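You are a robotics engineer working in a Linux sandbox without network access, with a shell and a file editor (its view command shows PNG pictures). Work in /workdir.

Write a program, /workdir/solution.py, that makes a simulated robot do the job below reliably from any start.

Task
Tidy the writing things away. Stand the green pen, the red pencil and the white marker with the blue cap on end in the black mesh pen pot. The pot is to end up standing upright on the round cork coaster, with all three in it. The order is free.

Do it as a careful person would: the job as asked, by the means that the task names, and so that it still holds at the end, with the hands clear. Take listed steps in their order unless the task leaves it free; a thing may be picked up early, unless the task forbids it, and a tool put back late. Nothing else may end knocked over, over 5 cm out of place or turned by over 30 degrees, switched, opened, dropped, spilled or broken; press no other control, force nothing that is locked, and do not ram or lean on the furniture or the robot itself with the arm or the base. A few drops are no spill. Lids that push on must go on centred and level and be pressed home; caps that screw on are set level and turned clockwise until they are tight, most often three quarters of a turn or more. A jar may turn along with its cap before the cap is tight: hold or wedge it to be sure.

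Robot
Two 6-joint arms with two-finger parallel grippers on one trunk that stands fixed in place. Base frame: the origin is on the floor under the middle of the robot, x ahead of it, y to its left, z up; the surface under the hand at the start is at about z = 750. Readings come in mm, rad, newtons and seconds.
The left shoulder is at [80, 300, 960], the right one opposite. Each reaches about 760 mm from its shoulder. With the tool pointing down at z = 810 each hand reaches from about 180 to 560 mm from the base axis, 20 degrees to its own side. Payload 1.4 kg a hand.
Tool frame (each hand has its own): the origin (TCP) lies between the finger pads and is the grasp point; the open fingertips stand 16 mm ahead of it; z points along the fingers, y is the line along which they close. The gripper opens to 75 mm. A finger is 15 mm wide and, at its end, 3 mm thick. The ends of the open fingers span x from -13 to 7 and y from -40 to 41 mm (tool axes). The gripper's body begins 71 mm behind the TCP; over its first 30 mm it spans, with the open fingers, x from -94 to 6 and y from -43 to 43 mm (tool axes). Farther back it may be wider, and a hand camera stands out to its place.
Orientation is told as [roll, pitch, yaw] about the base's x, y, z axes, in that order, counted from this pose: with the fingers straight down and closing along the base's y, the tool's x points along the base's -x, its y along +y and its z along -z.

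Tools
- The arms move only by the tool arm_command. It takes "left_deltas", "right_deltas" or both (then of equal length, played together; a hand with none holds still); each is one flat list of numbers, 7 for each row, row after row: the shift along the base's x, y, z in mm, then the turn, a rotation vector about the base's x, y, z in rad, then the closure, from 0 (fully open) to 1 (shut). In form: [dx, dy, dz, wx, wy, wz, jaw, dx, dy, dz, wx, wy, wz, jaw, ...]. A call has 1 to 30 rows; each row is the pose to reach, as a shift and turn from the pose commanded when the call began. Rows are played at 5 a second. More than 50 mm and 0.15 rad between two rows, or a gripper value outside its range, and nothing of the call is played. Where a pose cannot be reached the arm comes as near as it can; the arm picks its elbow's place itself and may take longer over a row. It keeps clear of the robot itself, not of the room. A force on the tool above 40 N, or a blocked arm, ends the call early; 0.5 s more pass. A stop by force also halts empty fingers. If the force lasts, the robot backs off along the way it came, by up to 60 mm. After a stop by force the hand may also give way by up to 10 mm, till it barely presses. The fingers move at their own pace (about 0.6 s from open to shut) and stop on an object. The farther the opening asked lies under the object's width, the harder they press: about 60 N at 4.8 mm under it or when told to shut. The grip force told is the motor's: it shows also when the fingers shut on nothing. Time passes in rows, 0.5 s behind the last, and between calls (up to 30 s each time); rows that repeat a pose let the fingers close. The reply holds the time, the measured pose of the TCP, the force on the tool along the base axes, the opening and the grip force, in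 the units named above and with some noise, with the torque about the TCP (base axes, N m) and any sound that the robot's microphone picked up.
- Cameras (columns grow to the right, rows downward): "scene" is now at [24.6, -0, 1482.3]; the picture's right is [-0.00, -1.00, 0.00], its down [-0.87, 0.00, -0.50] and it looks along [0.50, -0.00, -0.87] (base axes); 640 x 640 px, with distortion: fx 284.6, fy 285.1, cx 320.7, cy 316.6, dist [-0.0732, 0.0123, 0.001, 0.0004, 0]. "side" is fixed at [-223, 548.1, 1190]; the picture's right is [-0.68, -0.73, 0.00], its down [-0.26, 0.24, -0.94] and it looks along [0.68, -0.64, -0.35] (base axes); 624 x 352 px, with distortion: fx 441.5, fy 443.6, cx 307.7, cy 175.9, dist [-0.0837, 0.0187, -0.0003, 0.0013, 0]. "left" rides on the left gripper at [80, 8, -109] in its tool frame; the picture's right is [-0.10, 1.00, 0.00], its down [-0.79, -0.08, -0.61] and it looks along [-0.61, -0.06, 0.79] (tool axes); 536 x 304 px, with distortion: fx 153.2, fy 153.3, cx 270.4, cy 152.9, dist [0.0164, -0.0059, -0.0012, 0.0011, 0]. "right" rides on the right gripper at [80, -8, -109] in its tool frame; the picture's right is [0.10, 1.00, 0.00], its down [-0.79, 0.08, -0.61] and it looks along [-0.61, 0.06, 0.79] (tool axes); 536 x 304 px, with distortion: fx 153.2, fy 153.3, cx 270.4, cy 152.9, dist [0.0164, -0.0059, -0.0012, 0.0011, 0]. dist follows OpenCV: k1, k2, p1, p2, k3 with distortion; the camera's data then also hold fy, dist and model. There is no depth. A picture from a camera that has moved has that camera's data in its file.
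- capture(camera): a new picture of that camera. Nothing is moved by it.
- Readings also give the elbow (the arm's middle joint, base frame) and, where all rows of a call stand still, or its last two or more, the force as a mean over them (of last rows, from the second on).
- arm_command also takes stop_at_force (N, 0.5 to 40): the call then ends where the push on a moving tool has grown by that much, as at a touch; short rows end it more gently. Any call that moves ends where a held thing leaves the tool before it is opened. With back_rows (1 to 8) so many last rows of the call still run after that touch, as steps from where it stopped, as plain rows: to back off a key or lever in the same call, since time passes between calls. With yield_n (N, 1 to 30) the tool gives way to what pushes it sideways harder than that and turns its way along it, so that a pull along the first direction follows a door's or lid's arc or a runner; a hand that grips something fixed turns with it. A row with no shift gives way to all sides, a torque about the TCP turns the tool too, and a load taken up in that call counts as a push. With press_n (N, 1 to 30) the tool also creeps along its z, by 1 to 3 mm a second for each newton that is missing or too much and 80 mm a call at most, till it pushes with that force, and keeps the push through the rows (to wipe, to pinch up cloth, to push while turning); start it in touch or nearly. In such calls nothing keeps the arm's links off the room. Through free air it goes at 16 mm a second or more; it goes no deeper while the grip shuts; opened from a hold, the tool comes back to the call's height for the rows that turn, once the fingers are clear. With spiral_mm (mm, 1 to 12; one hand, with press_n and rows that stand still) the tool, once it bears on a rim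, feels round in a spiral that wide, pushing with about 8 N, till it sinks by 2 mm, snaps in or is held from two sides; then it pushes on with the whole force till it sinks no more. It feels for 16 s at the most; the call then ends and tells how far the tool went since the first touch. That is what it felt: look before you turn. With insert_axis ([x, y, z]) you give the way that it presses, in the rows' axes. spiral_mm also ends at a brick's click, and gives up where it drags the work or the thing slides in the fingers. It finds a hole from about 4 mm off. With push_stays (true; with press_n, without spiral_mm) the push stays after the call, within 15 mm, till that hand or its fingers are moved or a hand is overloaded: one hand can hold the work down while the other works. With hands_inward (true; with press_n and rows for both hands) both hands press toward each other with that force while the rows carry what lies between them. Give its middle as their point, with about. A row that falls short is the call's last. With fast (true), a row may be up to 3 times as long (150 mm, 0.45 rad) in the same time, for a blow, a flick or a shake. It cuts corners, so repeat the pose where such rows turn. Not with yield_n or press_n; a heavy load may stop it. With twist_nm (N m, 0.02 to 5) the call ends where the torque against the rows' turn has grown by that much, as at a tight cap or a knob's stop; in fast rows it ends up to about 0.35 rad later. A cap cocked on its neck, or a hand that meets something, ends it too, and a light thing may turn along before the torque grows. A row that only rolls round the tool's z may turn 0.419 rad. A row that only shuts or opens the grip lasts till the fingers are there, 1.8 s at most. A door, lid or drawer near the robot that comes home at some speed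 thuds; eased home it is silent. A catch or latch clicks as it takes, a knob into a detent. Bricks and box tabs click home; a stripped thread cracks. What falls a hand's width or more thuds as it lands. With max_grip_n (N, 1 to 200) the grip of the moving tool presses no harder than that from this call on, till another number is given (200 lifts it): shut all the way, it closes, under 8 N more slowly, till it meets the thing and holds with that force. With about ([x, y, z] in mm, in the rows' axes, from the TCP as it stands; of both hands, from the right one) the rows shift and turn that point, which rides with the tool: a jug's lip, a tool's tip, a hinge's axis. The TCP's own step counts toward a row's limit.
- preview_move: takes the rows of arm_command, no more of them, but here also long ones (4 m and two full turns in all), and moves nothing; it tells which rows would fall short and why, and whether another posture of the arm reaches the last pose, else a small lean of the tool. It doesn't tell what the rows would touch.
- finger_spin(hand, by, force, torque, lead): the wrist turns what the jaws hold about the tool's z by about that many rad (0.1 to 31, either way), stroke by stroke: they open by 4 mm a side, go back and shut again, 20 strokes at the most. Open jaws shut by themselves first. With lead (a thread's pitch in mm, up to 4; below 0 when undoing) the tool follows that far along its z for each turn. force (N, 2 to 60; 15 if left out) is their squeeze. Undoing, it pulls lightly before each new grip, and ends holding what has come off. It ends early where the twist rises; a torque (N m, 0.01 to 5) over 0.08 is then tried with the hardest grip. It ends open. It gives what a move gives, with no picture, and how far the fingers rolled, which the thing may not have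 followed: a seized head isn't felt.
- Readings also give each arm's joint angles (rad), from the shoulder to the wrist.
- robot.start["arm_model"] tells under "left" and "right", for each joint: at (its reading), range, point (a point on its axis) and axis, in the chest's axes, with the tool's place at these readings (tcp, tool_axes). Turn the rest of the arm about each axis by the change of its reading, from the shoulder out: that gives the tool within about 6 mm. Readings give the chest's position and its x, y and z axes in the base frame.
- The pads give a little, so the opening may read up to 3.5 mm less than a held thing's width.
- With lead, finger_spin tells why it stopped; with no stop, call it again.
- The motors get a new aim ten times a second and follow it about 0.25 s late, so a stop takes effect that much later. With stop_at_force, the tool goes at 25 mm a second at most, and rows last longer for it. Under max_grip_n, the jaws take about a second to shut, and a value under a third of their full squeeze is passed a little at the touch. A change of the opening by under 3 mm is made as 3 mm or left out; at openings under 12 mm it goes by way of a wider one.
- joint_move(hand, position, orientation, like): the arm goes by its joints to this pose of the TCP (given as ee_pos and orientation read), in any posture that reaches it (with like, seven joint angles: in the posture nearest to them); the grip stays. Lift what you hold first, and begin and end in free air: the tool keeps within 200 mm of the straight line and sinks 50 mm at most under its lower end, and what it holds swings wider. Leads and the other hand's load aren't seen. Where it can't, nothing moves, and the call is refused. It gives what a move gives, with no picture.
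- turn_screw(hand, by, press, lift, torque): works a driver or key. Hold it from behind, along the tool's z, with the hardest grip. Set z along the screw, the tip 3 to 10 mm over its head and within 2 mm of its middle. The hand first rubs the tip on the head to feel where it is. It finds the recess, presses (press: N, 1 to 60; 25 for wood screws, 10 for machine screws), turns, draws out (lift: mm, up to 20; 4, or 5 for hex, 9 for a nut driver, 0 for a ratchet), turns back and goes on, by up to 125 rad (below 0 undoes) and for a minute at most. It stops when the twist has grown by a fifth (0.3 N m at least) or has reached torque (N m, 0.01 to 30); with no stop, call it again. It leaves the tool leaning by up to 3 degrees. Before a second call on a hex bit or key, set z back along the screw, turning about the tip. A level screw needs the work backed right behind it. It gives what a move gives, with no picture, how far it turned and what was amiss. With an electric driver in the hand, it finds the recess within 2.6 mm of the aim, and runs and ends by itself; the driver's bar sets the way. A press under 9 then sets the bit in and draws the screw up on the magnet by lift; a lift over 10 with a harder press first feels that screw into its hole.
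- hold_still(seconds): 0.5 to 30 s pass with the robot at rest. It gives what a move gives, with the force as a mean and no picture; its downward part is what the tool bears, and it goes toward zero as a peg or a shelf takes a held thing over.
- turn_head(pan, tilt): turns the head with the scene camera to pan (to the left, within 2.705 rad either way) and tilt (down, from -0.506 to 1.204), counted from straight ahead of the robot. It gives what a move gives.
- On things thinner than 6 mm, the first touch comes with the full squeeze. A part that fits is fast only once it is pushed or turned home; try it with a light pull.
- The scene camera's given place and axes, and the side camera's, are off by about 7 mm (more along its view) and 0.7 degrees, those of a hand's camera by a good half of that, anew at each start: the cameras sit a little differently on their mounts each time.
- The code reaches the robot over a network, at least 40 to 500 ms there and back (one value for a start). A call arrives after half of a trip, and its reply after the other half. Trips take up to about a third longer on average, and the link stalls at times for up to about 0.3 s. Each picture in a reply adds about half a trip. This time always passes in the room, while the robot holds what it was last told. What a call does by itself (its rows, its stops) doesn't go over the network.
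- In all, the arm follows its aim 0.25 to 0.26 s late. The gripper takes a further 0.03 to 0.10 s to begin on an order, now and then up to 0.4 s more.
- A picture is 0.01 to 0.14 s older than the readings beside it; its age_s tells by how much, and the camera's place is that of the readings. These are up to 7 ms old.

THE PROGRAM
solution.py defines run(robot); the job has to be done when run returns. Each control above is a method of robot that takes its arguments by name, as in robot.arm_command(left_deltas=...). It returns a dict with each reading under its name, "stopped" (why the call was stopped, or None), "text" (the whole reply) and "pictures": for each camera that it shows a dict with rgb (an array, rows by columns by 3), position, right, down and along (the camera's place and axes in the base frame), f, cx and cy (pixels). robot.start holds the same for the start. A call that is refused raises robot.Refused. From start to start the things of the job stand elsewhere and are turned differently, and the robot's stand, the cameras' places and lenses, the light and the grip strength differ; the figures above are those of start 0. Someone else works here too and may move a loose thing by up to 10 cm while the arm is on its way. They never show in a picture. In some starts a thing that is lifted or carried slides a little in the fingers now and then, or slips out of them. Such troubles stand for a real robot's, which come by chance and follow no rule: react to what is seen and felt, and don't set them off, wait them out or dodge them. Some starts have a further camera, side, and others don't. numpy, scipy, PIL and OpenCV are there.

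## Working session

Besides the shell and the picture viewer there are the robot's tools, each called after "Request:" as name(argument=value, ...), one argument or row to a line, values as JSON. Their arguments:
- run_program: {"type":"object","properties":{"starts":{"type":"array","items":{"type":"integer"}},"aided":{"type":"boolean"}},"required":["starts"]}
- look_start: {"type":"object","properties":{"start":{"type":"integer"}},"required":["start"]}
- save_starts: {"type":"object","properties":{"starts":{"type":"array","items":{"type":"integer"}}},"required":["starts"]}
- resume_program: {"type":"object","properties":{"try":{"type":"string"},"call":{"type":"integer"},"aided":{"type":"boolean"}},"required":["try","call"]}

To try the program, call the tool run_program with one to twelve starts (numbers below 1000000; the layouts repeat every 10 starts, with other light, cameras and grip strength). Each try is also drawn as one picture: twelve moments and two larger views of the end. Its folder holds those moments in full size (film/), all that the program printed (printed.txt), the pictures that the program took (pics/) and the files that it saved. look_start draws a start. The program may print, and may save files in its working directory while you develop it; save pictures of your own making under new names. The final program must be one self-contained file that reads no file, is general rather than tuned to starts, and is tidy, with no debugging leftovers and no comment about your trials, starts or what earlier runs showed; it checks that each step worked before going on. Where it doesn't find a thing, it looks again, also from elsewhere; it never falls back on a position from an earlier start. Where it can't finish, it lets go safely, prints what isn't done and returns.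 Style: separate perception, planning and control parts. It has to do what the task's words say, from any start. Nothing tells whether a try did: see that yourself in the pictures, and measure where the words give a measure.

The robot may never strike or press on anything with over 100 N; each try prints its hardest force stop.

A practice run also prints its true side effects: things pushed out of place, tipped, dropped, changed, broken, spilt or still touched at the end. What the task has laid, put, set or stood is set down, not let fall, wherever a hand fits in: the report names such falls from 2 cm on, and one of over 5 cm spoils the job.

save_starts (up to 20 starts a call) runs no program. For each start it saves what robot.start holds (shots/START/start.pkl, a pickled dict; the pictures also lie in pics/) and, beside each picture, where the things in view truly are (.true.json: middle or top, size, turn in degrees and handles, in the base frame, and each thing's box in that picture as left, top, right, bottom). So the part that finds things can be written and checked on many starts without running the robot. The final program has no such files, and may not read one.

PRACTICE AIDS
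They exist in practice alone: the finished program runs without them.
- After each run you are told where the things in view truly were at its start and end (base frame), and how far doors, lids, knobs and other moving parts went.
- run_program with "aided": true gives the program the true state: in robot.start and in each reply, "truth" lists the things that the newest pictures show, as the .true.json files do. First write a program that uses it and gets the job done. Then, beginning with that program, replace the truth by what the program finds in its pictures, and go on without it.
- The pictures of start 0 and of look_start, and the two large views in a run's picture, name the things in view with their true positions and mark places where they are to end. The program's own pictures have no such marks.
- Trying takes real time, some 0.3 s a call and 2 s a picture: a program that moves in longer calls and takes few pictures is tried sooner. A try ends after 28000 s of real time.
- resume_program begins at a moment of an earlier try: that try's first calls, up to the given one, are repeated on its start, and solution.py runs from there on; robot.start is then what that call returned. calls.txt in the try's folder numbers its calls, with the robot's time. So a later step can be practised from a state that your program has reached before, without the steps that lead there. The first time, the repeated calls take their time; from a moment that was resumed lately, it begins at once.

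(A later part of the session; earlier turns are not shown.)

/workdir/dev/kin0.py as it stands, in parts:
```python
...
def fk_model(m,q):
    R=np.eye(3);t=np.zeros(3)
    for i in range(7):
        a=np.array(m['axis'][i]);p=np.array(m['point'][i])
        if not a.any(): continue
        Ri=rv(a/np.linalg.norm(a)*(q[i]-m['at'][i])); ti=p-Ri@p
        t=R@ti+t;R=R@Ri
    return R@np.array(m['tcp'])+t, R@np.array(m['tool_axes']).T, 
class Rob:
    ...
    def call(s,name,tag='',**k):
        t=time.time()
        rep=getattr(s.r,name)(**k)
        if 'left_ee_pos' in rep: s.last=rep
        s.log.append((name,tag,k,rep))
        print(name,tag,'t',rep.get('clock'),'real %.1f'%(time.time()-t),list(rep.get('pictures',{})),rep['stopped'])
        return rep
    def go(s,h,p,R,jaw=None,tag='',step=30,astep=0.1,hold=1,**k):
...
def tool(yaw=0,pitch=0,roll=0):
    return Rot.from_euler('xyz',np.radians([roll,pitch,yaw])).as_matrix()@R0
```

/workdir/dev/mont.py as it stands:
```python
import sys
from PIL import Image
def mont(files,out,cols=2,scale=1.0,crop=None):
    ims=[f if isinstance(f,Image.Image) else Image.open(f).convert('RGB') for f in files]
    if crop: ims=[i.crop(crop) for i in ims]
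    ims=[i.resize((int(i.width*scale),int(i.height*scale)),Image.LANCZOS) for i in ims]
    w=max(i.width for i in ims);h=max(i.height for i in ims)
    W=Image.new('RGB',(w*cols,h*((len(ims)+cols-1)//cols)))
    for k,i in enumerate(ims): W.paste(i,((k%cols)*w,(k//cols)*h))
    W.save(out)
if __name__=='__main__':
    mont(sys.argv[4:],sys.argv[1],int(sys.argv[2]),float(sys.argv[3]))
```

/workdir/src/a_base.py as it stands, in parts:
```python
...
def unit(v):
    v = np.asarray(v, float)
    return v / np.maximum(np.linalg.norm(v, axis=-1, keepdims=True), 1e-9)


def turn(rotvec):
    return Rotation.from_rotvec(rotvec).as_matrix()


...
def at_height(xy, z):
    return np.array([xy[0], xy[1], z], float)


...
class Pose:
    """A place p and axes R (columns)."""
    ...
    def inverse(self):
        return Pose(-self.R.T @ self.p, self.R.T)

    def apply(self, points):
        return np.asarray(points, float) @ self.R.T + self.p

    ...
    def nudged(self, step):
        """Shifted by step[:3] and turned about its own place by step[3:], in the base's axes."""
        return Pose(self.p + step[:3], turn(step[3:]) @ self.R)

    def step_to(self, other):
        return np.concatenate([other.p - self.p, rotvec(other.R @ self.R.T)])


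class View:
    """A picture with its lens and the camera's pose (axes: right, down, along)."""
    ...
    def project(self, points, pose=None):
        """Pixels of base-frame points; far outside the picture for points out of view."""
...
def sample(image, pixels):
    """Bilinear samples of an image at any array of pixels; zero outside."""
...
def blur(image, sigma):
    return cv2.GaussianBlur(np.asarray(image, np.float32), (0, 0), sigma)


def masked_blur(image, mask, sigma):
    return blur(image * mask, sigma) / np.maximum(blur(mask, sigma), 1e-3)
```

View /workdir/dev/a.png

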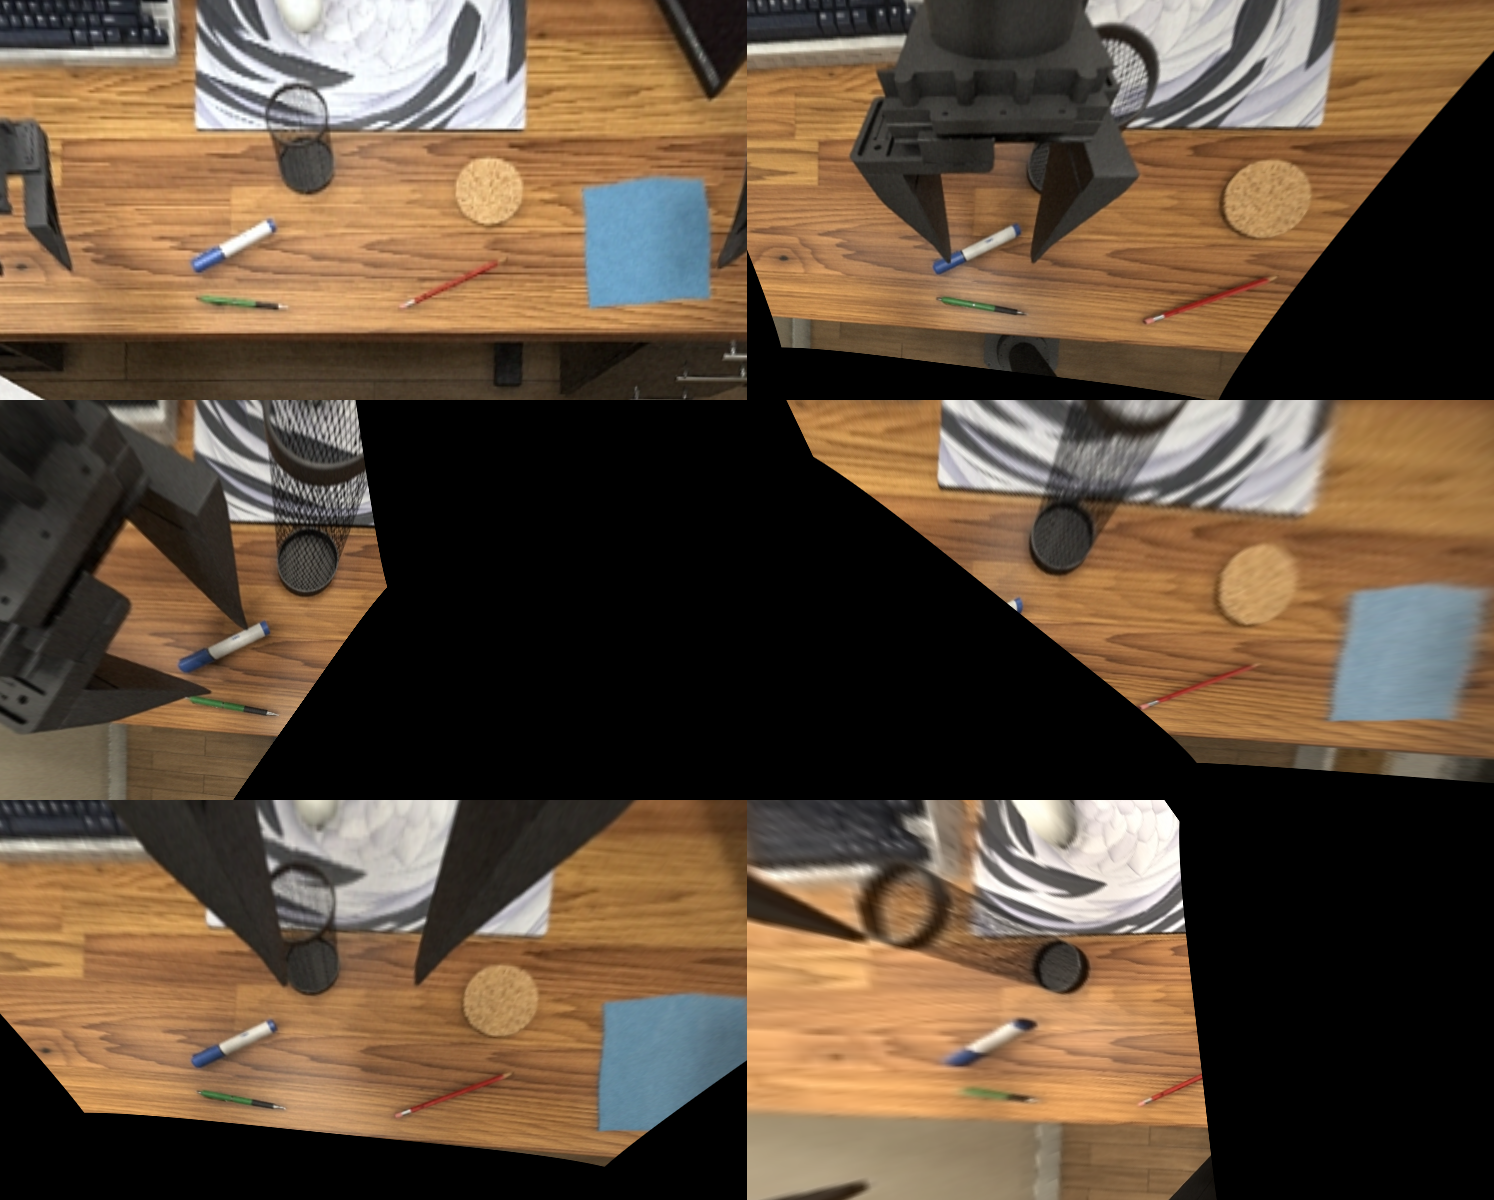

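```bash
cd /workdir; cat > src/b_desk.py <<'E'


# ======================================================================
# Perception: the desk's grain as a map that tells where a hand camera is
# ======================================================================

def log_colour(rgb):
    """Brightness, red against green, and blue against red and green, as logarithms."""
    r, g, b = np.moveaxis(np.log(np.asarray(rgb, np.float32) + 8), -1, 0)
    return np.stack([0.35 * r + 0.5 * g + 0.15 * b, r - g, b - 0.5 * (r + g)], -1)


def wood_colour(rgb):
    """The usual colour of the brighter warm-toned pixels, which are the desk's."""
    pixels = rgb.reshape(-1, 3)
    colour = log_colour(pixels)
    warm = (colour[:, 1] > 0.15) & (colour[:, 1] < 0.7) & (colour[:, 2] < -0.3) & (colour[:, 0] > 4.0)
    if warm.sum() < 50:
        return np.array([175.0, 120.0, 70.0], np.float32)
    warm &= colour[:, 0] >= np.percentile(colour[warm, 0], 35)
    return np.median(pixels[warm], axis=0)


class Grid:
    """A level raster over the desk; columns run along the base's x, rows along its y."""

    def __init__(self, low, high, step, z=DESK_Z):
        self.low, self.step = np.array(low, float), step
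        x, y = np.meshgrid(np.arange(low[0], high[0], step), np.arange(low[1], high[1], step))
        self.points = np.stack([x, y, np.full_like(x, z)], -1)

    def cells(self, points):
        return (np.asarray(points)[..., :2] - self.low) / self.step


class DeskMap:
    """The bare wood as the head camera sees it; hand pictures are matched against it."""

    STEP = 2.0
    PATCH = 16
    SEARCH = 26
    COARSEST_PIXEL = 7.0

    def __init__(self, view):
        self.grid = Grid((120, -700), (900, 700), self.STEP)
        self.grain, self.mask = self.read_grain(self.prepare(view), view, view.pose, self.grid.points)

    @staticmethod
    def prepare(view):
        colour = log_colour(view.rgb)
        off = blur(colour, 1.0) - log_colour(wood_colour(view.rgb))
        wood = ((off[..., 0] > -0.6) & (np.abs(off[..., 1] - 0.02) < 0.2)
                & (np.abs(off[..., 2] + 0.02) < 0.33) & (view.clear > 0.5))
        wood = cv2.erode(wood.astype(np.float32), np.ones((3, 3)), borderValue=0)
        return np.dstack([blur(colour[..., 0], 0.5), wood])

    def read_grain(self, layers, view, pose, points):
        seen = sample(layers, view.project(points, pose))
        reach = points - pose.p
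        depth = reach @ pose.R[:, 2]
        span = depth ** 2 / view.focal[0] / np.abs(reach[..., 2])
        mask = ((seen[..., 1] > 0.95) & (span < self.COARSEST_PIXEL)).astype(np.float32)
        band = masked_blur(seen[..., 0], mask, 1.0) - masked_blur(seen[..., 0], mask, 5.0)
        band /= np.sqrt(masked_blur(band * band, mask, 10.0) + 0.012 ** 2)
        return np.clip(band, -2.5, 2.5) * mask, mask

    @staticmethod
    def drift(points, origin):
        """How a seen desk point moves with each of the six parts of a camera's step."""
        v = points - origin
        motion = np.concatenate([np.broadcast_to(np.eye(3), (len(v), 3, 3)),
                                 np.cross(np.eye(3), v[:, None])], 1)
        return motion[..., :2] - motion[..., 2:] * (v[:, None, :2] / v[:, None, 2:])

    def vote(self, layers, view, guess, pivot, spread):
        """Poses near the guess under which most patches of grain agree with the map."""
        grain, mask = self.read_grain(layers, view, guess, self.grid.points)
        n, s = self.PATCH, self.SEARCH
        padded = np.pad(self.grain, n + s)
        centres, maps = [], []
        for r in range(n, mask.shape[0] - n, 20):
            for c in range(n, mask.shape[1] - n, 20):
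                if mask[r - n:r + n, c - n:c + n].mean() > 0.5:
                    window = padded[r:r + 2 * (n + s), c:c + 2 * (n + s)]
                    maps.append(cv2.matchTemplate(window, grain[r - n:r + n, c - n:c + n], cv2.TM_CCORR))
                    centres.append(self.grid.points[r, c])
        if len(maps) < 4:
            return []
        centres = np.array(centres)
        nearest = np.argsort(np.linalg.norm(centres - guess.p, axis=1))[:70]
        centres = centres[nearest]
        maps = np.pad(np.maximum(np.array(maps)[nearest] / (4 * n * n), 0) ** 2, ((0, 0), (1, 1), (1, 1)))
        random = np.random.default_rng(0)
        sigma = np.repeat(spread, 3)
        steps = random.normal(size=(12000, 6)) * sigma
        for slack, shrink in ((5, 0.25), (3, 0.1), (1, 0.04), (1, 0.0)):
            turns = turn(steps[:, 3:])
            origin = pivot + steps[:, :3] + turns @ (guess.p - pivot)
            rays = np.einsum("hij,pj->hpi", turns, centres - guess.p)
            hits = origin[:, None] + rays * ((DESK_Z - origin[:, None, 2]) / rays[..., 2])[..., None]
            cell = np.clip(np.rint((hits - centres)[..., :2] / self.STEP) + s + 1, 0, 2 * s + 2).astype(int)
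            tolerant = ndimage.maximum_filter(maps, (1, slack, slack))
            votes = tolerant[np.arange(len(maps)), cell[..., 1], cell[..., 0]].sum(1)
            order = np.argsort(-votes)
            if shrink:
                steps = np.repeat(steps[order[:150]], 30, 0)
                steps = steps + random.normal(size=steps.shape) * sigma * shrink
        poses, taken = [], []
        for k in order[:600]:
            if len(poses) < 3 and all(np.abs(cell[k] - other).mean() > 2 for other in taken):
                taken.append(cell[k])
                poses.append(Pose(origin[k], turns[k] @ guess.R))
        return poses

    def polish(self, layers, view, pose, guess, rounds):
        """Gauss-Newton alignment; gives the pose, the correlation and the area (mm2) compared."""
        _, mask = self.read_grain(layers, view, pose, self.grid.points)
        rows, cols = np.nonzero(mask * self.mask)
        if len(rows) < 1500:
            return pose, 0.0, 0.0
        box = np.s_[max(rows.min() - 5, 0):rows.max() + 6, max(cols.min() - 5, 0):cols.max() + 6]
        points, known = self.grid.points[box], self.grain[box]
        prior = np.repeat([1 / 10.0, 1 / 0.08], 3) ** 2
        for _ in range(rounds):
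            grain, mask = self.read_grain(layers, view, pose, points)
            both = cv2.erode(mask * self.mask[box], np.ones((3, 3))) > 0
            if both.sum() < 1000:
                return pose, 0.0, 0.0
            along_y, along_x = np.gradient(0.5 * (grain + known), self.STEP)
            slope = np.stack([along_x[both], along_y[both]], -1)
            jacobian = np.einsum("nij,nj->ni", self.drift(points[both], pose.p), slope)
            weight = np.clip(blur(grain * known, 8.0)[both], 0.05, 0.8) ** 2 * 0.3
            normal = jacobian.T @ (jacobian * weight[:, None]) + np.diag(prior)
            pull = jacobian.T @ ((grain - known)[both] * weight) + prior * pose.step_to(guess)
            step = np.linalg.solve(normal, pull)
            pose = pose.nudged(1.4 * step)
            if np.abs(step[:3]).max() < 0.03:
                break
        return pose, float(np.corrcoef(grain[both], known[both])[0, 1]), both.sum() * self.STEP ** 2

    def locate(self, view, guess, pivot):
        """The true pose of a hand camera that is thought to be at guess, or None."""
        layers = self.prepare(view)
        best = (guess, 0.0, 0.0)
        for spread in ((4.0, 0.025), (7.0, 0.06)):
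            for pose in self.vote(layers, view, guess, pivot, spread):
                found = self.polish(layers, view, pose, guess, 8)
                best = max(best, found, key=lambda f: f[1])
                if best[1] > 0.55:
                    break
            if best[1] > 0.55:
                break
        pose, match, area = self.polish(layers, view, best[0], guess, 12)
        self.last = (match, area)
        return pose if match > 0.42 and area > 8000 else None
E
cat > dev/build.py <<'E'
import glob,sys
def source(extra=None,upto='z'):
    s=''.join(open(f).read() for f in sorted(glob.glob('/workdir/src/*.py')) if f.split('/')[-1][0]<=upto)
    if extra: s+='\n\n'+open(extra).read()
    return s
if __name__=='__main__':
    open('/workdir/solution.py','w').write(source(sys.argv[1] if len(sys.argv)>1 else None))
E
cat > dev/lib.py <<'E'
import sys,pickle,time,json,glob,os
sys.path.insert(0,'/workdir/dev')
import build
open('/workdir/dev/_all.py','w').write(build.source())
from _all import *
from PIL import Image
np.set_printoptions(suppress=True,linewidth=200,precision=2)
def readpose(rep,h):
    return Pose(np.array(rep[h+'_ee_pos'],float), Rotation.from_euler('xyz',rep[h+'_orientation']).as_matrix()@TOOL_DOWN)
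def start(s): return pickle.load(open(f'/workdir/shots/{s}/start.pkl','rb'))
def truth(s):
    th={}
    for f in glob.glob(f'/workdir/shots/{s}/pics/*.true.json'):
        for t in json.load(open(f))['things']: th[t['name']]=t
    return th
def save(a,f='/workdir/dev/a.png'): Image.fromarray(np.clip(a,0,255).astype(np.uint8)).save(f)
E
cat > dev/t2.py <<'E'
from lib import *
log=pickle.load(open('runs/002_start0/log.pkl','rb'))
dm=None
for n,t,k,r in log:
    if 'left_ee_pos' in r: last=r
    for c,p in r['pictures'].items():
        v=View(p)
        if c=='scene':
            if dm is None: dm=DeskMap(v)
            continue
        t0=time.time();tp=readpose(last,c)
        P=dm.locate(v,v.pose,tp.p)
        if P is None: print(c,'fail',dm.last);continue
        T=P@v.pose.inverse()@tp
        s=tp.step_to(T)
        print(c,np.array(dm.last),'%.1fs'%(time.time()-t0),'cam',P.p-v.pose.p,'tcp',s[:3],np.degrees(s[3:]),'tool',np.degrees(s[3:]@tp.R))
for s in range(20):
    st=start(s);dm=DeskMap(View(st['pictures']['scene']))
    for c in HANDS:
        v=View(st['pictures'][c]);tp=readpose(st,c);t0=time.time()
        P=dm.locate(v,v.pose,tp.p)
        if P is None: print(s,c,'fail',dm.last);continue
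        T=P@v.pose.inverse()@tp
        d=tp.step_to(T)
        print(s,c,np.array(dm.last),'%.1fs'%(time.time()-t0),'tcp',d[:3],np.degrees(d[3:]))
E
PYTHONPATH=dev python3 dev/t2.py
```

```text
Traceback (most recent call last):
  File "/workdir/dev/t2.py", line 1, in <module>
    from lib import *
  File "/workdir/dev/lib.py", line 5, in <module>
    from _all import *
  File "/workdir/dev/_all.py", line 8, in <module>
    import cv2
ModuleNotFoundError: No module named 'cv2'
```

```bash
cd /workdir; python3 dev/t2.py
```

```text
left [     0.81 207940.  ] 0.8s cam [ 11.34 -26.99   3.59] tcp [  7.1  -16.13   1.95] [3.72 1.99 3.64] tool [-2.31  1.97 -4.67]
left [    0.8 62676. ] 0.4s cam [ 15.95 -21.77   0.17] tcp [  5.77 -15.62   0.35] [1.71 2.71 4.17] tool [-3.12 -0.05 -4.23]
left [    0.75 94272.  ] 0.4s cam [ -1.4  -24.56   7.68] tcp [  0.32 -15.38   2.42] [3.41 1.91 4.46] tool [-0.08  3.82 -4.54]
left [     0.81 134880.  ] 0.5s cam [ -1.77 -21.96  -4.16] tcp [  2.43 -14.   -11.23] [-0.19  3.64  3.98] tool [-1.75  3.09 -4.06]
left [     0.85 295208.  ] 0.6s cam [ 11.58 -25.74   1.98] tcp [  9.55 -13.34  -0.08] [3.17 1.26 4.43] tool [-3.36  1.2  -4.3 ]
right [     0.84 123064.  ] 0.4s cam [  4.75 -28.37   6.66] tcp [  6.78 -22.25   2.52] [ 3.15 -1.08 -0.05] tool [-1.09  3.15  0.05]
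right [    0.82 73176.  ] 0.3s cam [ -6.32 -24.52  -2.57] tcp [ -8.16 -23.28   3.71] [ 2.83 -1.11  1.05] tool [ 0.17 -2.83 -1.52]
0 left [     0.83 209740.  ] 0.7s tcp [  1.84 -21.04  -0.65] [1.56 2.4  4.52]
0 right [     0.83 211980.  ] 0.5s tcp [  0.31 -20.41   0.94] [ 3.19 -1.46  0.12]
1 left [     0.84 197676.  ] 0.6s tcp [ 0.72 -1.75  2.58] [-0.54  0.64  0.66]
1 right [     0.83 158660.  ] 0.4s tcp [  3.13 -13.32  -0.09] [0.34 3.18 0.68]
2 left [     0.72 185260.  ] 0.6s tcp [-14.08  16.02  -3.38] [ 0.17 -0.52 -1.39]
2 right [     0.72 185364.  ] 0.7s tcp [-17.18  16.12   0.92] [ 0.51  0.55 -1.02]
3 left [     0.88 163056.  ] 0.5s tcp [-21.98  -0.06  -6.22] [1.05 3.05 0.46]
3 right fail (0.36931086493386506, np.float64(131912.0))
4 left [     0.86 213752.  ] 0.4s tcp [9.87 9.47 3.45] [-0.34  1.64  2.96]
4 right [     0.76 155208.  ] 0.6s tcp [1.78 3.14 0.95] [ 0.63  1.37 -3.91]
5 left [     0.81 193916.  ] 0.5s tcp [ 0.69  3.   -0.22] [1.46 0.65 2.43]
5 right [     0.84 155948.  ] 0.4s tcp [ 6.35 -2.87  6.02] [ 0.96 -0.36  1.69]
6 left [     0.77 195276.  ] 0.4s tcp [-5.52 -4.21  4.03] [0.4  1.44 2.77]
6 right [     0.75 183276.  ] 0.4s tcp [-0.93 -1.2   3.7 ] [ 0.28 -0.32  1.36]
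7 left [     0.82 204768.  ] 0.4s tcp [-8.18 12.27 -4.63] [-0.11  2.05  2.11]
7 right [     0.81 177744.  ] 0.4s tcp [-4.51 17.92 -7.72] [ 2.24 -2.22  1.25]
8 left [     0.87 185672.  ] 0.5s tcp [11.17 13.34 -5.87] [-0.98 -2.42  1.79]
8 right [     0.82 164128.  ] 0.4s tcp [ 2.87 10.68  2.7 ] [-1.64  0.93 -1.22]
9 left [     0.83 207136.  ] 0.5s tcp [-2.86  3.71 -2.05] [0.4  1.36 3.66]
9 right [     0.8 173876. ] 0.4s tcp [  0.22   7.29 -10.3 ] [ 1.72 -2.29 -2.84]
10 left [     0.87 216652.  ] 0.5s tcp [-2.43  1.    1.88] [1.55 1.58 5.29]
10 right [     0.87 207768.  ] 0.5s tcp [14.7  -8.18 -0.85] [ 2.99 -2.24  0.46]
11 left [     0.84 219076.  ] 0.5s tcp [ 4.68 13.06 13.3 ] [-0.06  0.28  0.01]
11 right [     0.81 158944.  ] 0.4s tcp [ 3.54 -3.43  5.84] [0.48 3.01 0.85]
12 left [     0.76 180712.  ] 0.5s tcp [ 3.63  9.74 -1.17] [-0.32 -0.33 -0.58]
12 right [     0.74 163224.  ] 0.5s tcp [16.05  9.22 -5.45] [ 0.3   0.22 -0.35]
13 left [     0.86 169656.  ] 0.5s tcp [0.73 2.03 7.52] [1.44 2.64 0.55]
13 right fail (0.39612163547439616, np.float64(137636.0))
14 left [     0.8 201364. ] 0.6s tcp [-0.63 -2.94 -0.68] [-0.56  1.17  3.78]
14 right [     0.74 167820.  ] 0.5s tcp [-10.3   -1.15   1.2 ] [ 0.64  1.22 -3.2 ]
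15 left [     0.81 188420.  ] 0.5s tcp [5.18 7.28 6.85] [2.17 0.3  2.43]
15 right [     0.84 167136.  ] 0.4s tcp [13.94 -5.13 -1.59] [0.91 0.2  1.75]
16 left [     0.8 205172. ] 0.6s tcp [-6.5   5.71  2.23] [0.5  1.97 3.29]
16 right [     0.81 206056.  ] 0.6s tcp [-10.45  -8.84  11.18] [-0.22  0.51  1.79]
17 left [     0.87 204252.  ] 0.7s tcp [4.38 7.08 2.49] [0.13 1.   2.69]
17 right [     0.86 192184.  ] 0.6s tcp [6.13 4.19 0.33] [ 2.13 -2.77  1.5 ]
18 left [     0.86 200608.  ] 0.4s tcp [-1.53 13.76  0.33] [-0.58 -1.6   1.79]
18 right [     0.84 164624.  ] 0.5s tcp [-9.91  3.28  6.44] [-1.66  1.54 -1.66]
19 left [     0.83 188488.  ] 0.4s tcp [-9.89  5.62 -2.64] [-0.24  1.23  3.74]
19 right [     0.84 176304.  ] 0.5s tcp [-8.8   8.32 -1.6 ] [ 1.56 -1.74 -2.24]
```

```bash
cd /workdir; cat > dev/t3.py <<'E'
from lib import *
for s in (0,5):
  st=start(s)
  for h in HANDS:
    m=st['arm_model'][h]
    q=np.array([0,0,0,np.pi/2,0,np.pi/2,0])
    R=np.eye(3);t=np.zeros(3)
    print(s,h)
    for i in range(7):
        a=np.array(m['axis'][i]);p=np.array(m['point'][i])
        if not a.any(): continue
        if s==0 or h=='left': print('  ',i,(R@a).round(4),R@p+t)
        Ri=turn(unit(a)*(q[i]-m['at'][i])); ti=p-Ri@p
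        t=R@ti+t;R=R@Ri
    print('  tcp',R@np.array(m['tcp'])+t,(R@np.array(m['tool_axes']).T).round(3).tolist())
import kin0
log=pickle.load(open('runs/002_start0/log.pkl','rb'))
st=start(0)
for n,t,k,r in log:
    if 'left_ee_pos' in r:
        h='left' if 'left_deltas' in k else 'right'
        p,R=kin0.fk_model(st['arm_model'][h],r[h+'_joint angles'])
        d=readpose(r,h).step_to(Pose(p+st['chest position'],R));print(h,d[:3],np.degrees(d[3:]))
E
python3 dev/t3.py
```

```text
0 left
   0 [ 0.  0. -1.] [ 60.  300.  -40.9]
   1 [-0.  1.  0.] [ 80.   300.01   0.  ]
   3 [-0.  1.  0.] [ 79.98 299.94 263.99]
   4 [-0.  1.  0.] [325.03 300.   324.04]
   5 [0. 0. 1.] [399.04 300.01 363.48]
   6 [-1. -0.  0.] [434.34 299.99 324.01]
  tcp [565.4  300.02 279.97] [[-0.0, -0.0, 1.0], [0.0, 1.0, 0.0], [-1.0, -0.0, -0.0]]
0 right
   0 [0. 0. 1.] [  60.  -300.   -40.9]
   1 [0. 1. 0.] [  80.   -299.99    0.  ]
   3 [ 0.  1. -0.] [  79.95 -299.93  264.04]
   4 [0. 1. 0.] [ 324.94 -299.92  324.06]
   5 [-0.  0. -1.] [ 398.95 -300.    363.62]
   6 [ 1. -0.  0.] [ 434.24 -300.04  324.09]
  tcp [ 565.33 -299.97  280.06] [[0.0, 0.0, 1.0], [-0.0, 1.0, -0.0], [-1.0, -0.0, 0.0]]
5 left
   0 [ 0.  0. -1.] [ 60.  300.  -40.9]
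   1 [0. 1. 0.] [ 80. 300.   0.]
   3 [0. 1. 0.] [ 79.99 299.98 264.04]
   4 [0. 1. 0.] [325.01 299.97 323.91]
   5 [ 0. -0.  1.] [398.98 299.96 363.4 ]
   6 [-1.  0.  0.] [434.31 300.01 323.95]
  tcp [565.23 299.94 279.9 ] [[-0.0, -0.0, 1.0], [0.0, 1.0, -0.0], [-1.0, 0.0, -0.0]]
5 right
  tcp [ 565.32 -300.01  279.99] [[0.0, 0.0, 1.0], [0.0, 1.0, -0.0], [-1.0, 0.0, 0.0]]
right [ 0.12  0.03 -0.12] [-0.01 -0.04 -0.05]
left [ 0.04 -0.19 -0.49] [-0.02 -0.01  0.01]
right [-0.11  0.14 -0.62] [0.01 0.12 0.01]
left [0.46 0.08 0.01] [ 0.02 -0.1  -0.  ]
left [0.78 0.33 0.27] [-0.05 -0.12  0.08]
left [ 0.3  -0.44  0.05] [ 0.1  -0.07 -0.07]
left [ 0.05 -0.21 -0.48] [ 0.05 -0.03  0.02]
left [ 0.57  0.21 -0.52] [-0.02 -0.04  0.01]
left [-0.14 -0.07 -0.68] [ 0.1   0.09 -0.01]
left [-0.31 -0.31 -0.38] [ 0.03  0.05 -0.08]
right [ 0.63  0.12 -0.28] [-0.05 -0.06 -0.11]
right [-0.26 -0.2  -0.25] [-0.02 -0.02 -0.09]
```

```bash
cd /workdir; cat > src/e_arm.py <<'E'


# ======================================================================
# Planning: the arms' kinematics and shape
# ======================================================================

def axis_turns(axis, angles):
    """Rotation matrices about the base's x (0), y (1) or z (2)."""
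    angles = np.asarray(angles, float)
    i, j = (axis + 1) % 3, (axis + 2) % 3
    out = np.zeros(angles.shape + (3, 3))
    out[..., axis, axis] = 1
    out[..., i, i] = out[..., j, j] = np.cos(angles)
    out[..., j, i] = np.sin(angles)
    out[..., i, j] = -np.sin(angles)
    return out


def wrapped(angle):
    return (angle + np.pi) % (2 * np.pi) - np.pi


class Kinematics:
    """Closed-form kinematics of one arm.  All methods take stacks of postures or poses.

    A posture is: swing, shoulder, elbow, wrist pitch, wrist yaw, roll; all zero with
    the upper arm upright and the forearm and the tool pointing ahead.
    """

    JOINTS = [0, 1, 3, 4, 5, 6]
    ZERO = np.array([0, 0, np.pi / 2, 0, np.pi / 2, 0])
    AXES = [2, 1, 1, 1, 2, 0]
    TOOL_AHEAD = np.array([[0.0, 0, 1], [0, 1, 0], [-1, 0, 0]])

    def __init__(self, model, chest):
        chain = Pose(np.array(chest, float), np.eye(3))
        points, signs = [], []
        for joint, zero, about in zip(self.JOINTS, self.ZERO, self.AXES):
            axis, point = unit(model["axis"][joint]), np.array(model["point"][joint], float)
            points.append(chain.apply(point))
            signs.append(np.sign((chain.R @ axis)[about]))
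            spin = turn(axis * (zero - model["at"][joint]))
            chain = chain @ Pose(point - spin @ point, spin)
        self.signs = np.array(signs)
        self.limits = np.sort((np.array(model["range"])[self.JOINTS].T - self.ZERO) * self.signs, axis=0)
        self.base = at_height(points[0], points[1][2])
        self.offset = points[1][0] - points[0][0]
        self.upper = points[2][2] - points[1][2]
        self.fore = (points[3] - points[2]) * [1, 0, 1]
        self.wrist = points[4][0] - points[3][0]
        self.tcp = (chain.apply(model["tcp"]) - points[3] - [self.wrist, 0, 0]) * [1, 0, 1] @ self.TOOL_AHEAD

    def posture(self, readings):
        return (np.array(readings, float)[self.JOINTS] - self.ZERO) * self.signs

    def links(self, q):
        """Places of shoulder, elbow, wrist pitch, wrist yaw and TCP, and the six links' axes."""
        q = np.asarray(q, float)
        frames = [axis_turns(2, q[..., 0])]
        for k in range(1, 6):
            frames.append(frames[-1] @ axis_turns(self.AXES[k], q[..., k]))
        frames[5] = frames[5] @ self.TOOL_AHEAD
        shoulder = self.base + self.offset * frames[0][..., 0]
        elbow = shoulder + self.upper * frames[1][..., 2]
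        pitch = elbow + frames[2] @ self.fore
        yaw = pitch + self.wrist * frames[3][..., 0]
        return [shoulder, elbow, pitch, yaw, yaw + frames[5] @ self.tcp], frames

    def pose(self, q):
        places, frames = self.links(q)
        return Pose(places[4], frames[5])

    def jacobian(self, q):
        places, frames = self.links(q)
        axes = [frames[0][:, 2], frames[1][:, 1], frames[2][:, 1], frames[3][:, 1], frames[4][:, 2], frames[5][:, 2]]
        points = [self.base] + places[:4] + [places[3]]
        return np.array([np.concatenate([np.cross(a, places[4] - p), a]) for a, p in zip(axes, points)]).T

    def solve(self, p, R):
        """Postures for TCP poses, and how far (rad) each is from a limit; below zero if out of reach."""
        centre = p - R @ self.tcp - self.base
        swing = np.arctan2(centre[..., 1], centre[..., 0])
        local = axis_turns(2, -swing) @ R @ self.TOOL_AHEAD.T
        pitch = wrapped(np.arctan2(-local[..., 2, 0], local[..., 0, 0]) - np.pi / 2) + np.pi / 2
        yaw = np.arcsin(np.clip(local[..., 1, 0], -1, 1))
        roll = np.arctan2(-local[..., 1, 2], local[..., 1, 1])
        out = np.hypot(centre[..., 0], centre[..., 1]) - self.offset - self.wrist * np.cos(pitch)
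        up = centre[..., 2] + self.wrist * np.sin(pitch)
        fore, span = np.linalg.norm(self.fore), np.hypot(out, up)
        cosine = (span ** 2 - self.upper ** 2 - fore ** 2) / (2 * self.upper * fore)
        bend = np.arccos(np.clip(cosine, -1, 1))
        shoulder = np.arctan2(out, up) - np.arctan2(fore * np.sin(bend), self.upper + fore * np.cos(bend))
        elbow = bend - np.arctan2(self.fore[0], self.fore[2])
        q = np.stack([swing, shoulder, elbow, pitch - shoulder - elbow, yaw, roll], -1)
        margin = np.minimum(q - self.limits[0], self.limits[1] - q).min(-1)
        margin = np.minimum(margin, 0.5 * (bend - 0.25))
        return q, np.where(cosine < 1, margin, np.minimum(margin, 0.8 - cosine))
E
cat > dev/t4.py <<'E'
from lib import *
log=pickle.load(open('runs/002_start0/log.pkl','rb'))
st=start(0)
K={h:Kinematics(st['arm_model'][h],st['chest position']) for h in HANDS}
k=K['left'];print(k.base,k.offset,k.upper,k.fore,k.wrist,k.tcp,k.signs,k.limits)
for n,t,kk,r in log:
    if 'left_ee_pos' in r:
        h='left' if 'left_deltas' in kk else 'right'
        q=K[h].posture(r[h+'_joint angles']);P=readpose(r,h)
        d=P.step_to(K[h].pose(q));q2,m=K[h].solve(P.p,P.R);print(h,d[:3],np.degrees(d[3:]),q2-q,m)
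E
python3 dev/t4.py
cat dev/kin0.py > solution.py; cat >> solution.py <<'E'
def run(robot):
    r=Rob(robot)
    r.call('turn_head',pan=0,tilt=1.05)
    r.go('left',[300,420,950],tool(0)); r.go('right',[300,-420,950],tool(0))
    r.call('capture',camera='scene')
    def both(tag):
        for c in ('left','right','scene'): r.call('capture',tag,camera=c)
    r.go('left',[380,40,900],tool(0,0),jaw=0.6)
    r.go('right',[330,-60,950],tool(90,-50),jaw=0);both('side')
    r.go('left',[380,60,900],tool(-90,0),jaw=0.6);both('front')
    r.go('left',[380,110,900],tool(45,0),jaw=0);both('back')
    r.go('right',[300,-400,950],tool(0))
    r.go('left',[400,60,800],tool(0,20),jaw=0.6);r.go('left',[400,60,800],tool(0,20));r.call('capture',camera='left')
    r.go('left',[400,60,775],tool(0,20));r.call('capture',camera='left')
    rep=r.call('arm_command',left_deltas=[0,0,0,0,0,0,0.6]*8,press_n=2);print(rep['text']);r.call('capture',camera='left')
    rep=r.call('arm_command',left_deltas=[0,0,0,0,0,0,0.6]*4);print(rep['left_ee_pos'],rep['left_ft_force'])
    for i in range(3):
        rep=r.call('arm_command',left_deltas=[0,0,-2,0,0,0,0.6]*3);print(rep['left_ee_pos'],rep['left_ft_force'])
    r.call('capture',camera='left')
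    for i in range(6):
        rep=r.call('arm_command',left_deltas=[0,0,3,0,0,0,0.6]*3);print(rep['left_ee_pos'],rep['left_ft_force'])
    r.go('left',[400,60,790],tool(0,20))
    rep=r.call('arm_command',left_deltas=sum([[0,0,-4*i,0,0,0,0.6] for i in range(1,10)],[]),stop_at_force=4);print(rep['text']);r.call('capture',camera='left')
    r.go('left',[400,60,790],tool(0,20))
    rep=r.call('arm_command',left_deltas=[0,0,0,0,0,0,0.6]*12,press_n=2,insert_axis=[0,0,-1]);print(rep['text'][:400]);r.call('capture',camera='left')
    r.save()
E
```

```text
[ 60.1 299.9 959.7] 20.000249157668655 263.9906531856277 [245.06   0.    60.05] 74.00986303975856 [ 44.07   0.   166.35] [-1.  1.  1.  1.  1. -1.] [[-3.02 -1.54 -1.54 -1.54 -1.54 -2.06]
 [ 2.58  2.06  1.48  1.54  1.54  2.06]]
right [ 0.16 -0.   -0.14] [-0.01 -0.03 -0.06] [ 0. -0. -0.  0.  0. -0.] 0.4879458437671209
left [ 0.06 -0.16 -0.49] [-0.01 -0.01  0.  ] [ 0. -0. -0.  0.  0.  0.] 0.32981266386794683
right [-0.05  0.09 -0.62] [ 0.01  0.12 -0.  ] [-0. -0. -0.  0.  0. -0.] 0.3413495466711449
left [ 0.48  0.07 -0.01] [ 0.03 -0.11 -0.01] [-0. -0.  0.  0. -0.  0.] 0.13005912623982252
left [0.79 0.32 0.25] [-0.05 -0.13  0.07] [-0. -0.  0.  0.  0. -0.] 0.10676261125074094
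left [ 0.31 -0.46  0.03] [ 0.1  -0.08 -0.08] [ 0. -0.  0. -0. -0.  0.] 0.10327518515513057
left [ 0.11 -0.25 -0.49] [ 0.05 -0.04  0.02] [ 0. -0. -0.  0. -0.  0.] 0.6611061531982267
left [ 0.6   0.23 -0.53] [-0.02 -0.05  0.  ] [-0. -0.  0.  0.  0. -0.] 0.6076941448242034
left [-0.11 -0.07 -0.67] [ 0.1   0.08 -0.01] [ 0. -0. -0. -0. -0. -0.] 0.7593713560357491
left [-0.3  -0.36 -0.4 ] [ 0.03  0.04 -0.08] [ 0. -0. -0.  0. -0. -0.] 0.04877197972574532
right [ 0.53  0.13 -0.3 ] [-0.05 -0.05 -0.11] [-0. -0.  0.  0.  0. -0.] 0.189002252091947
right [-0.18 -0.13 -0.23] [-0.01 -0.01 -0.09] [-0.  0. -0.  0.  0. -0.] 0.628923957981042
```

Request:
run_program(
  starts=[0],
)

```text
start 0: the program ran to its end; ended at 55 s after 42 calls; force stops 0; side effects: none; picture: runs/003_start0/film.png
truly, at the start (base frame, mm): pencil middle [371.0, -96.0, 754.0], turned -65.0 degrees; pen pot middle [546.0, 120.0, 799.0], turned 89.0 degrees; pen middle [341.0, 214.0, 755.0], turned -96.0 degrees; marker pen middle [426.0, 228.0, 759.0], turned 119.0 degrees; coaster middle [507.0, -149.0, 753.0], turned 166.0 degrees; microfibre cloth middle [433.0, -382.0, 751.0], its own corners [[335.0, -298.0, 751.0], [348.0, -475.0, 751.0], [525.0, -463.0, 751.0], [512.0, -287.0, 751.0]], 100% lying open; forward arrow key middle [719.0, 329.0, 776.0], slid to -0.0 (shut 0.0, open 3.0); down arrow key middle [719.0, 348.0, 776.0], slid to -0.0 (shut 0.0, open 3.0); foam windscreen middle [710.0, 375.0, 1011.0], turned -88.0 degrees; back arrow key middle [719.0, 367.0, 776.0], slid to -0.0 (shut 0.0, open 3.0); fn key middle [719.0, 396.0, 776.0], slid to -0.0 (shut 0.0, open 3.0); microphone middle [737.0, 379.0, 953.0], turned to -0.0 degrees (shut 0.0, open -45.0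); menu key middle [719.0, 420.0, 776.0], slid to -0.0 (shut 0.0, open 3.0); up arrow key middle [738.0, 348.0, 778.0], slid to -0.0 (shut 0.0, open 3.0); second shift key middle [738.0, 387.0, 778.0], slid to -0.0 (shut 0.0, open 3.0); second alt key middle [719.0, 444.0, 776.0], slid to -0.0 (shut 0.0, open 3.0)
truly, at the end (base frame, mm): pencil middle [371.0, -96.0, 754.0], turned -65.0 degrees; pen pot middle [561.0, 117.0, 799.0], turned 94.0 degrees; pen middle [341.0, 214.0, 755.0], turned -96.0 degrees; marker pen middle [426.0, 228.0, 759.0], turned 119.0 degrees; coaster middle [507.0, -149.0, 753.0], turned 166.0 degrees; microfibre cloth middle [433.0, -382.0, 751.0], its own corners [[335.0, -298.0, 751.0], [348.0, -475.0, 751.0], [525.0, -463.0, 751.0], [512.0, -287.0, 751.0]], 100% lying open; computer mouse middle [799.0, 133.0, 773.0], turned -79.0 degrees; mouse pad middle [810.0, 41.0, 752.0], turned -90.0 degrees; forward arrow key middle [719.0, 329.0, 776.0], slid to -0.0 (shut 0.0, open 3.0); down arrow key middle [719.0, 348.0, 776.0], slid to -0.0 (shut 0.0, open 3.0); mug middle [600.0, -650.0, 797.0], turned 110.0 degrees; main mouse button middle [828.0, 156.0, 775.0], slid to -0.0 (shut 0.0, open 1.0); menu mouse button middle [833.0, 123.0, 775.0], slid to -0.0 (shut 0.0, open 1.0); back arrow key middle [719.0, 367.0, 776.0], slid to -0.0 (shut 0.0, open 3.0); up arrow key middle [738.0, 348.0, 778.0], slid to -0.0 (shut 0.0, open 3.0)
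truly, parts that move: forward arrow key slides from 0 (shut) to 3 (open) mm: -0 at the start, -0 to -0 on the way, -0 at the end; down arrow key slides from 0 (shut) to 3 (open) mm: -0 at the start, -0 to -0 on the way, -0 at the end; back arrow key slides from 0 (shut) to 3 (open) mm: -0 at the start, -0 to -0 on the way, -0 at the end; fn key slides from 0 (shut) to 3 (open) mm: -0 at the start, -0 to -0 on the way, -0 at the end; microphone turns from 0 (shut) to -45 (open) degrees: -0 at the start, -0 to -0 on the way, -0 at the end; menu key slides from 0 (shut) to 3 (open) mm: -0 at the start, -0 to -0 on the way, -0 at the end; up arrow key slides from 0 (shut) to 3 (open) mm: -0 at the start, -0 to -0 on the way, -0 at the end; second shift key slides from 0 (shut) to 3 (open) mm: -0 at the start, -0 to -0 on the way, -0 at the end
 65.6, 768.0] [1.5, -0.1, 3.5]
capture  t None real 0.9 ['left'] None
arm_command  t 42.8 real 1.6 [] None
[387.0, 65.6, 768.2] [2.1, -0.8, 2.3]
arm_command  t 44.0 real 2.3 [] None
[387.1, 65.6, 768.5] [6.0, -1.7, 1.9]
arm_command  t 45.2 real 1.5 [] None
[382.0, 67.6, 769.6] [1.0, 0.2, 0.6]
arm_command  t 46.4 real 1.7 [] None
[379.7, 68.6, 771.3] [0.1, -0.6, -0.5]
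arm_command  t 47.6 real 1.6 [] None
[378.7, 68.8, 772.1] [1.6, -0.3, -0.1]
arm_command  t 48.9 real 1.3 [] None
[378.5, 69.0, 772.5] [2.6, -1.3, -1.3]
arm_command  t 49.9 real 2.0 [] None
   err [11.5 -5.9  0.1] [-1.7 -3.2  0. ] F [-9.7, 4.9, -1.5] w 29.9 q [0.499, 1.258, 0.0, 0.682, 1.445, 1.405, 0.476]
arm_command  t 51.0 real 1.0 [] stopped in row 2 (left hand): the force on the tool changed by as much as was asked; the commanded pose now lies on the row's line, as far along as the tool got
clock: 51.0
left_ee_pos: [414.3, 52.3, 791.3]
left_orientation: [-0.038, 0.281, -0.01]
left_ft_force: [-6.2, 3.0, -0.4]
left_torque: [-0.04, -0.09, 0.04]
left_gripper_width: 29.9
left_finger_force: 0.2
left_joint angles: [0.501, 1.258, 0.0, 0.674, 1.442, 1.405, 0.476]
left_elbow: [298.1, 170.1, 1041.0]
right_ee_pos: [300.5, -395.1, 951.4]
right_orientation: [0.0, -0.014, 0.016]
right_ft_force: [-0.4, 0.5, -1.1]
right_torque: [-0.02, 0.02, 0.03]
right_gripper_width: 75.0
right_finger_force: 0.0
right_joint angles: [-0.323, 0.099, 0.0, 1.833, 1.197, 1.567, -0.339]
right_elbow: [103.8, -315.1, 1223.0]
left joints allow a turn about the tool's z of: [2.618, -1.571]
chest position: [0.1, -0.1, 959.7]
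chest axes: [[1.0, 0.0, 0.0], [0.0, 1.0, 0.0], [0.0, 0.0, 1.0]]
head pan, tilt: [0.0, 1.049]
stopped in row 2 (left hand): the force on the tool changed by as much as was asked; the commanded pose now lies on the row's line, as far along as the tool got
capture  t None real 0.9 ['left'] None
arm_command  t 52.1 real 1.3 [] None
   err [ 5.2 -2.9 -5. ] [-1.  -1.7  0.1] F [-5.2, 2.2, -1.5] w 29.9 q [0.501, 1.264, 0.0, 0.703, 1.449, 1.405, 0.476]
arm_command  t 55.2 real 3.8 [] None
clock: 55.2
left_ee_pos: [398.4, 60.7, 767.9]
left_orientation: [0.003, 0.354, 0.003]
left_ft_force: [-0.4, -1.0, 3.0]
left_mean force: [-3.22, 1.85, 2.37]
left_torque: [0.03, -0.06, -0.02]
left_gripper_width: 29.9
left_finger_force: 0.0
left_joint angles: [0.501, 1.302, 0.0, 0.71, 1.443, 1.405, 0.476]
left_elbow: [300.9, 168.2, 1030.1]
right_ee_pos: [300.5, -395.1, 951.4]
right_orientation: [0.0,
capture  t None real 1.4 ['left'] None
```

```bash
cd /workdir/runs/003_start0; grep -v -E "^(left_(to|gr|fi|el|jo)|right_|chest|head|capture|left joints|clock)" printed.txt | cut -c1-200 | head -52; python3 - <<'E'
import pickle,sys
sys.path.insert(0,'/workdir/dev')
from mont import mont
from PIL import Image
log=pickle.load(open('log.pkl','rb'))
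ims=[Image.fromarray(p['rgb']) for n,t,k,r in log for c,p in r['pictures'].items() if c=='right']
ims+=[Image.fromarray(p['rgb']) for n,t,k,r in log for c,p in r['pictures'].items() if c=='left'][3:6]
mont(ims,'/workdir/dev/a.png',2,1.45)
E
```

```text
turn_head  t 1.1 real 1.1 [] None
arm_command  t 3.1 real 2.4 [] None
   err [ 2.4  1.7 -0.8] [0.5 0.4 0.3] F [5.3, 1.2, 0.4] w 75.0 q [-0.396, 0.157, 0.0, 1.778, 1.208, 1.581, -0.391]
arm_command  t 5.1 real 2.4 [] None
   err [ 2.7 -2.3 -3.2] [-0.4  0.2 -0.2] F [2.4, 0.0, -0.3] w 75.0 q [-0.4, 0.159, 0.0, 1.785, 1.197, 1.578, -0.396]
arm_command  t 8.9 real 4.2 [] None
   err [-2.8 -3.1  4.4] [-1.2 -0.5 -0.4] F [-5.1, 5.9, -0.9] w 29.9 q [0.627, 0.703, 0.0, 1.171, 1.248, 1.559, 0.618]
arm_command  t 13.3 real 4.9 [] None
   err [-4.5  0.   1.6] [-0.2  0.6  0.1] F [-4.1, -1.5, -1.4] w 75.0 q [0.487, 0.014, 0.0, 2.065, 0.565, 0.826, -0.881]
arm_command  t 17.9 real 4.7 [] None
   err [-0.5  2.  -8.1] [ 0.5 -0.1  0.8] F [4.0, -3.6, 0.5] w 29.9 q [0.726, 0.644, 0.0, 1.323, 1.178, 1.58, -0.831]
arm_command  t 24.0 real 5.0 [] None
   err [ 0.4 -0.7  0.7] [ 1.2  0.8 -1.1] F [3.9, -2.4, 0.0] w 75.0 q [0.433, 0.492, 0.0, 1.522, 1.147, 1.585, 1.197]
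arm_command  t 28.9 real 3.8 [] None
   err [0.1 5.4 1.1] [ 0.  -0.6  1.1] F [-3.3, 2.6, -0.8] w 75.0 q [-0.321, 0.099, 0.0, 1.834, 1.197, 1.567, -0.339]
arm_command  t 31.5 real 2.3 [] None
   err [12.1 -5.7  3.2] [-2.2 -3.7  1. ] F [-14.1, 7.3, -0.2] w 29.9 q [0.496, 1.218, 0.0, 0.707, 1.449, 1.401, 0.487]
arm_command  t 32.4 real 1.9 [] None
   err [ 9.5 -4.3 -2.6] [-1.8 -2.8  0.4] F [-5.2, 2.6, 0.5] w 29.9 q [0.497, 1.234, 0.0, 0.705, 1.452, 1.401, 0.478]
arm_command  t 33.6 real 1.0 [] None
   err [-1.   0.  -1.8] [-0.2  0.2  0.1] F [-11.5, 5.6, -0.6] w 29.9 q [0.501, 1.293, 0.0, 0.709, 1.45, 1.401, 0.475]
arm_command  t 36.0 real 3.3 [] None
left_ee_pos: [387.3, 65.5, 768.5]
left_orientation: [0.016, 0.389, 0.008]
left_ft_force: [8.6, -2.9, 2.1]
left_mean force: [8.07, -3.36, 0.3]
arm_command  t 37.6 real 1.7 [] None
[387.2, 65.5, 768.5] [7.8, -3.7, 1.4]
arm_command  t 39.0 real 1.9 [] None
[387.2, 65.5, 768.4] [8.4, -4.8, 2.8]
arm_command  t 40.2 real 1.0 [] None
[387.0, 65.6, 768.1] [0.3, 0.5, 3.7]
arm_command  t 41.4 real 1.1 [] None
[387.0, 65.6, 768.0] [1.5, -0.1, 3.5]
arm_command  t 42.8 real 1.6 [] None
[387.0, 65.6, 768.2] [2.1, -0.8, 2.3]
arm_command  t 44.0 real 2.3 [] None
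[387.1, 65.6, 768.5] [6.0, -1.7, 1.9]
arm_command  t 45.2 real 1.5 [] None
[382.0, 67.6, 769.6] [1.0, 0.2, 0.6]
arm_command  t 46.4 real 1.7 [] None
[379.7, 68.6, 771.3] [0.1, -0.6, -0.5]
arm_command  t 47.6 real 1.6 [] None
[378.7, 68.8, 772.1] [1.6, -0.3, -0.1]
arm_command  t 48.9 real 1.3 [] None
[378.5, 69.0, 772.5] [2.6, -1.3, -1.3]
arm_command  t 49.9 real 2.0 [] None
   err [11.5 -5.9  0.1] [-1.7 -3.2  0. ] F [-9.7, 4.9, -1.5] w 29.9 q [0.499, 1.258, 0.0, 0.682, 1.445, 1.405, 0.476]
arm_command  t 51.0 real 1.0 [] stopped in row 2 (left hand): the force on the tool changed by as much as was asked; the commanded pose now lies on the row's line, as far along as the tool got
left_ee_pos: [414.3, 52.3, 791.3]
left_orientation: [-0.038, 0.281, -0.01]
left_ft_force: [-6.2, 3.0, -0.4]
```

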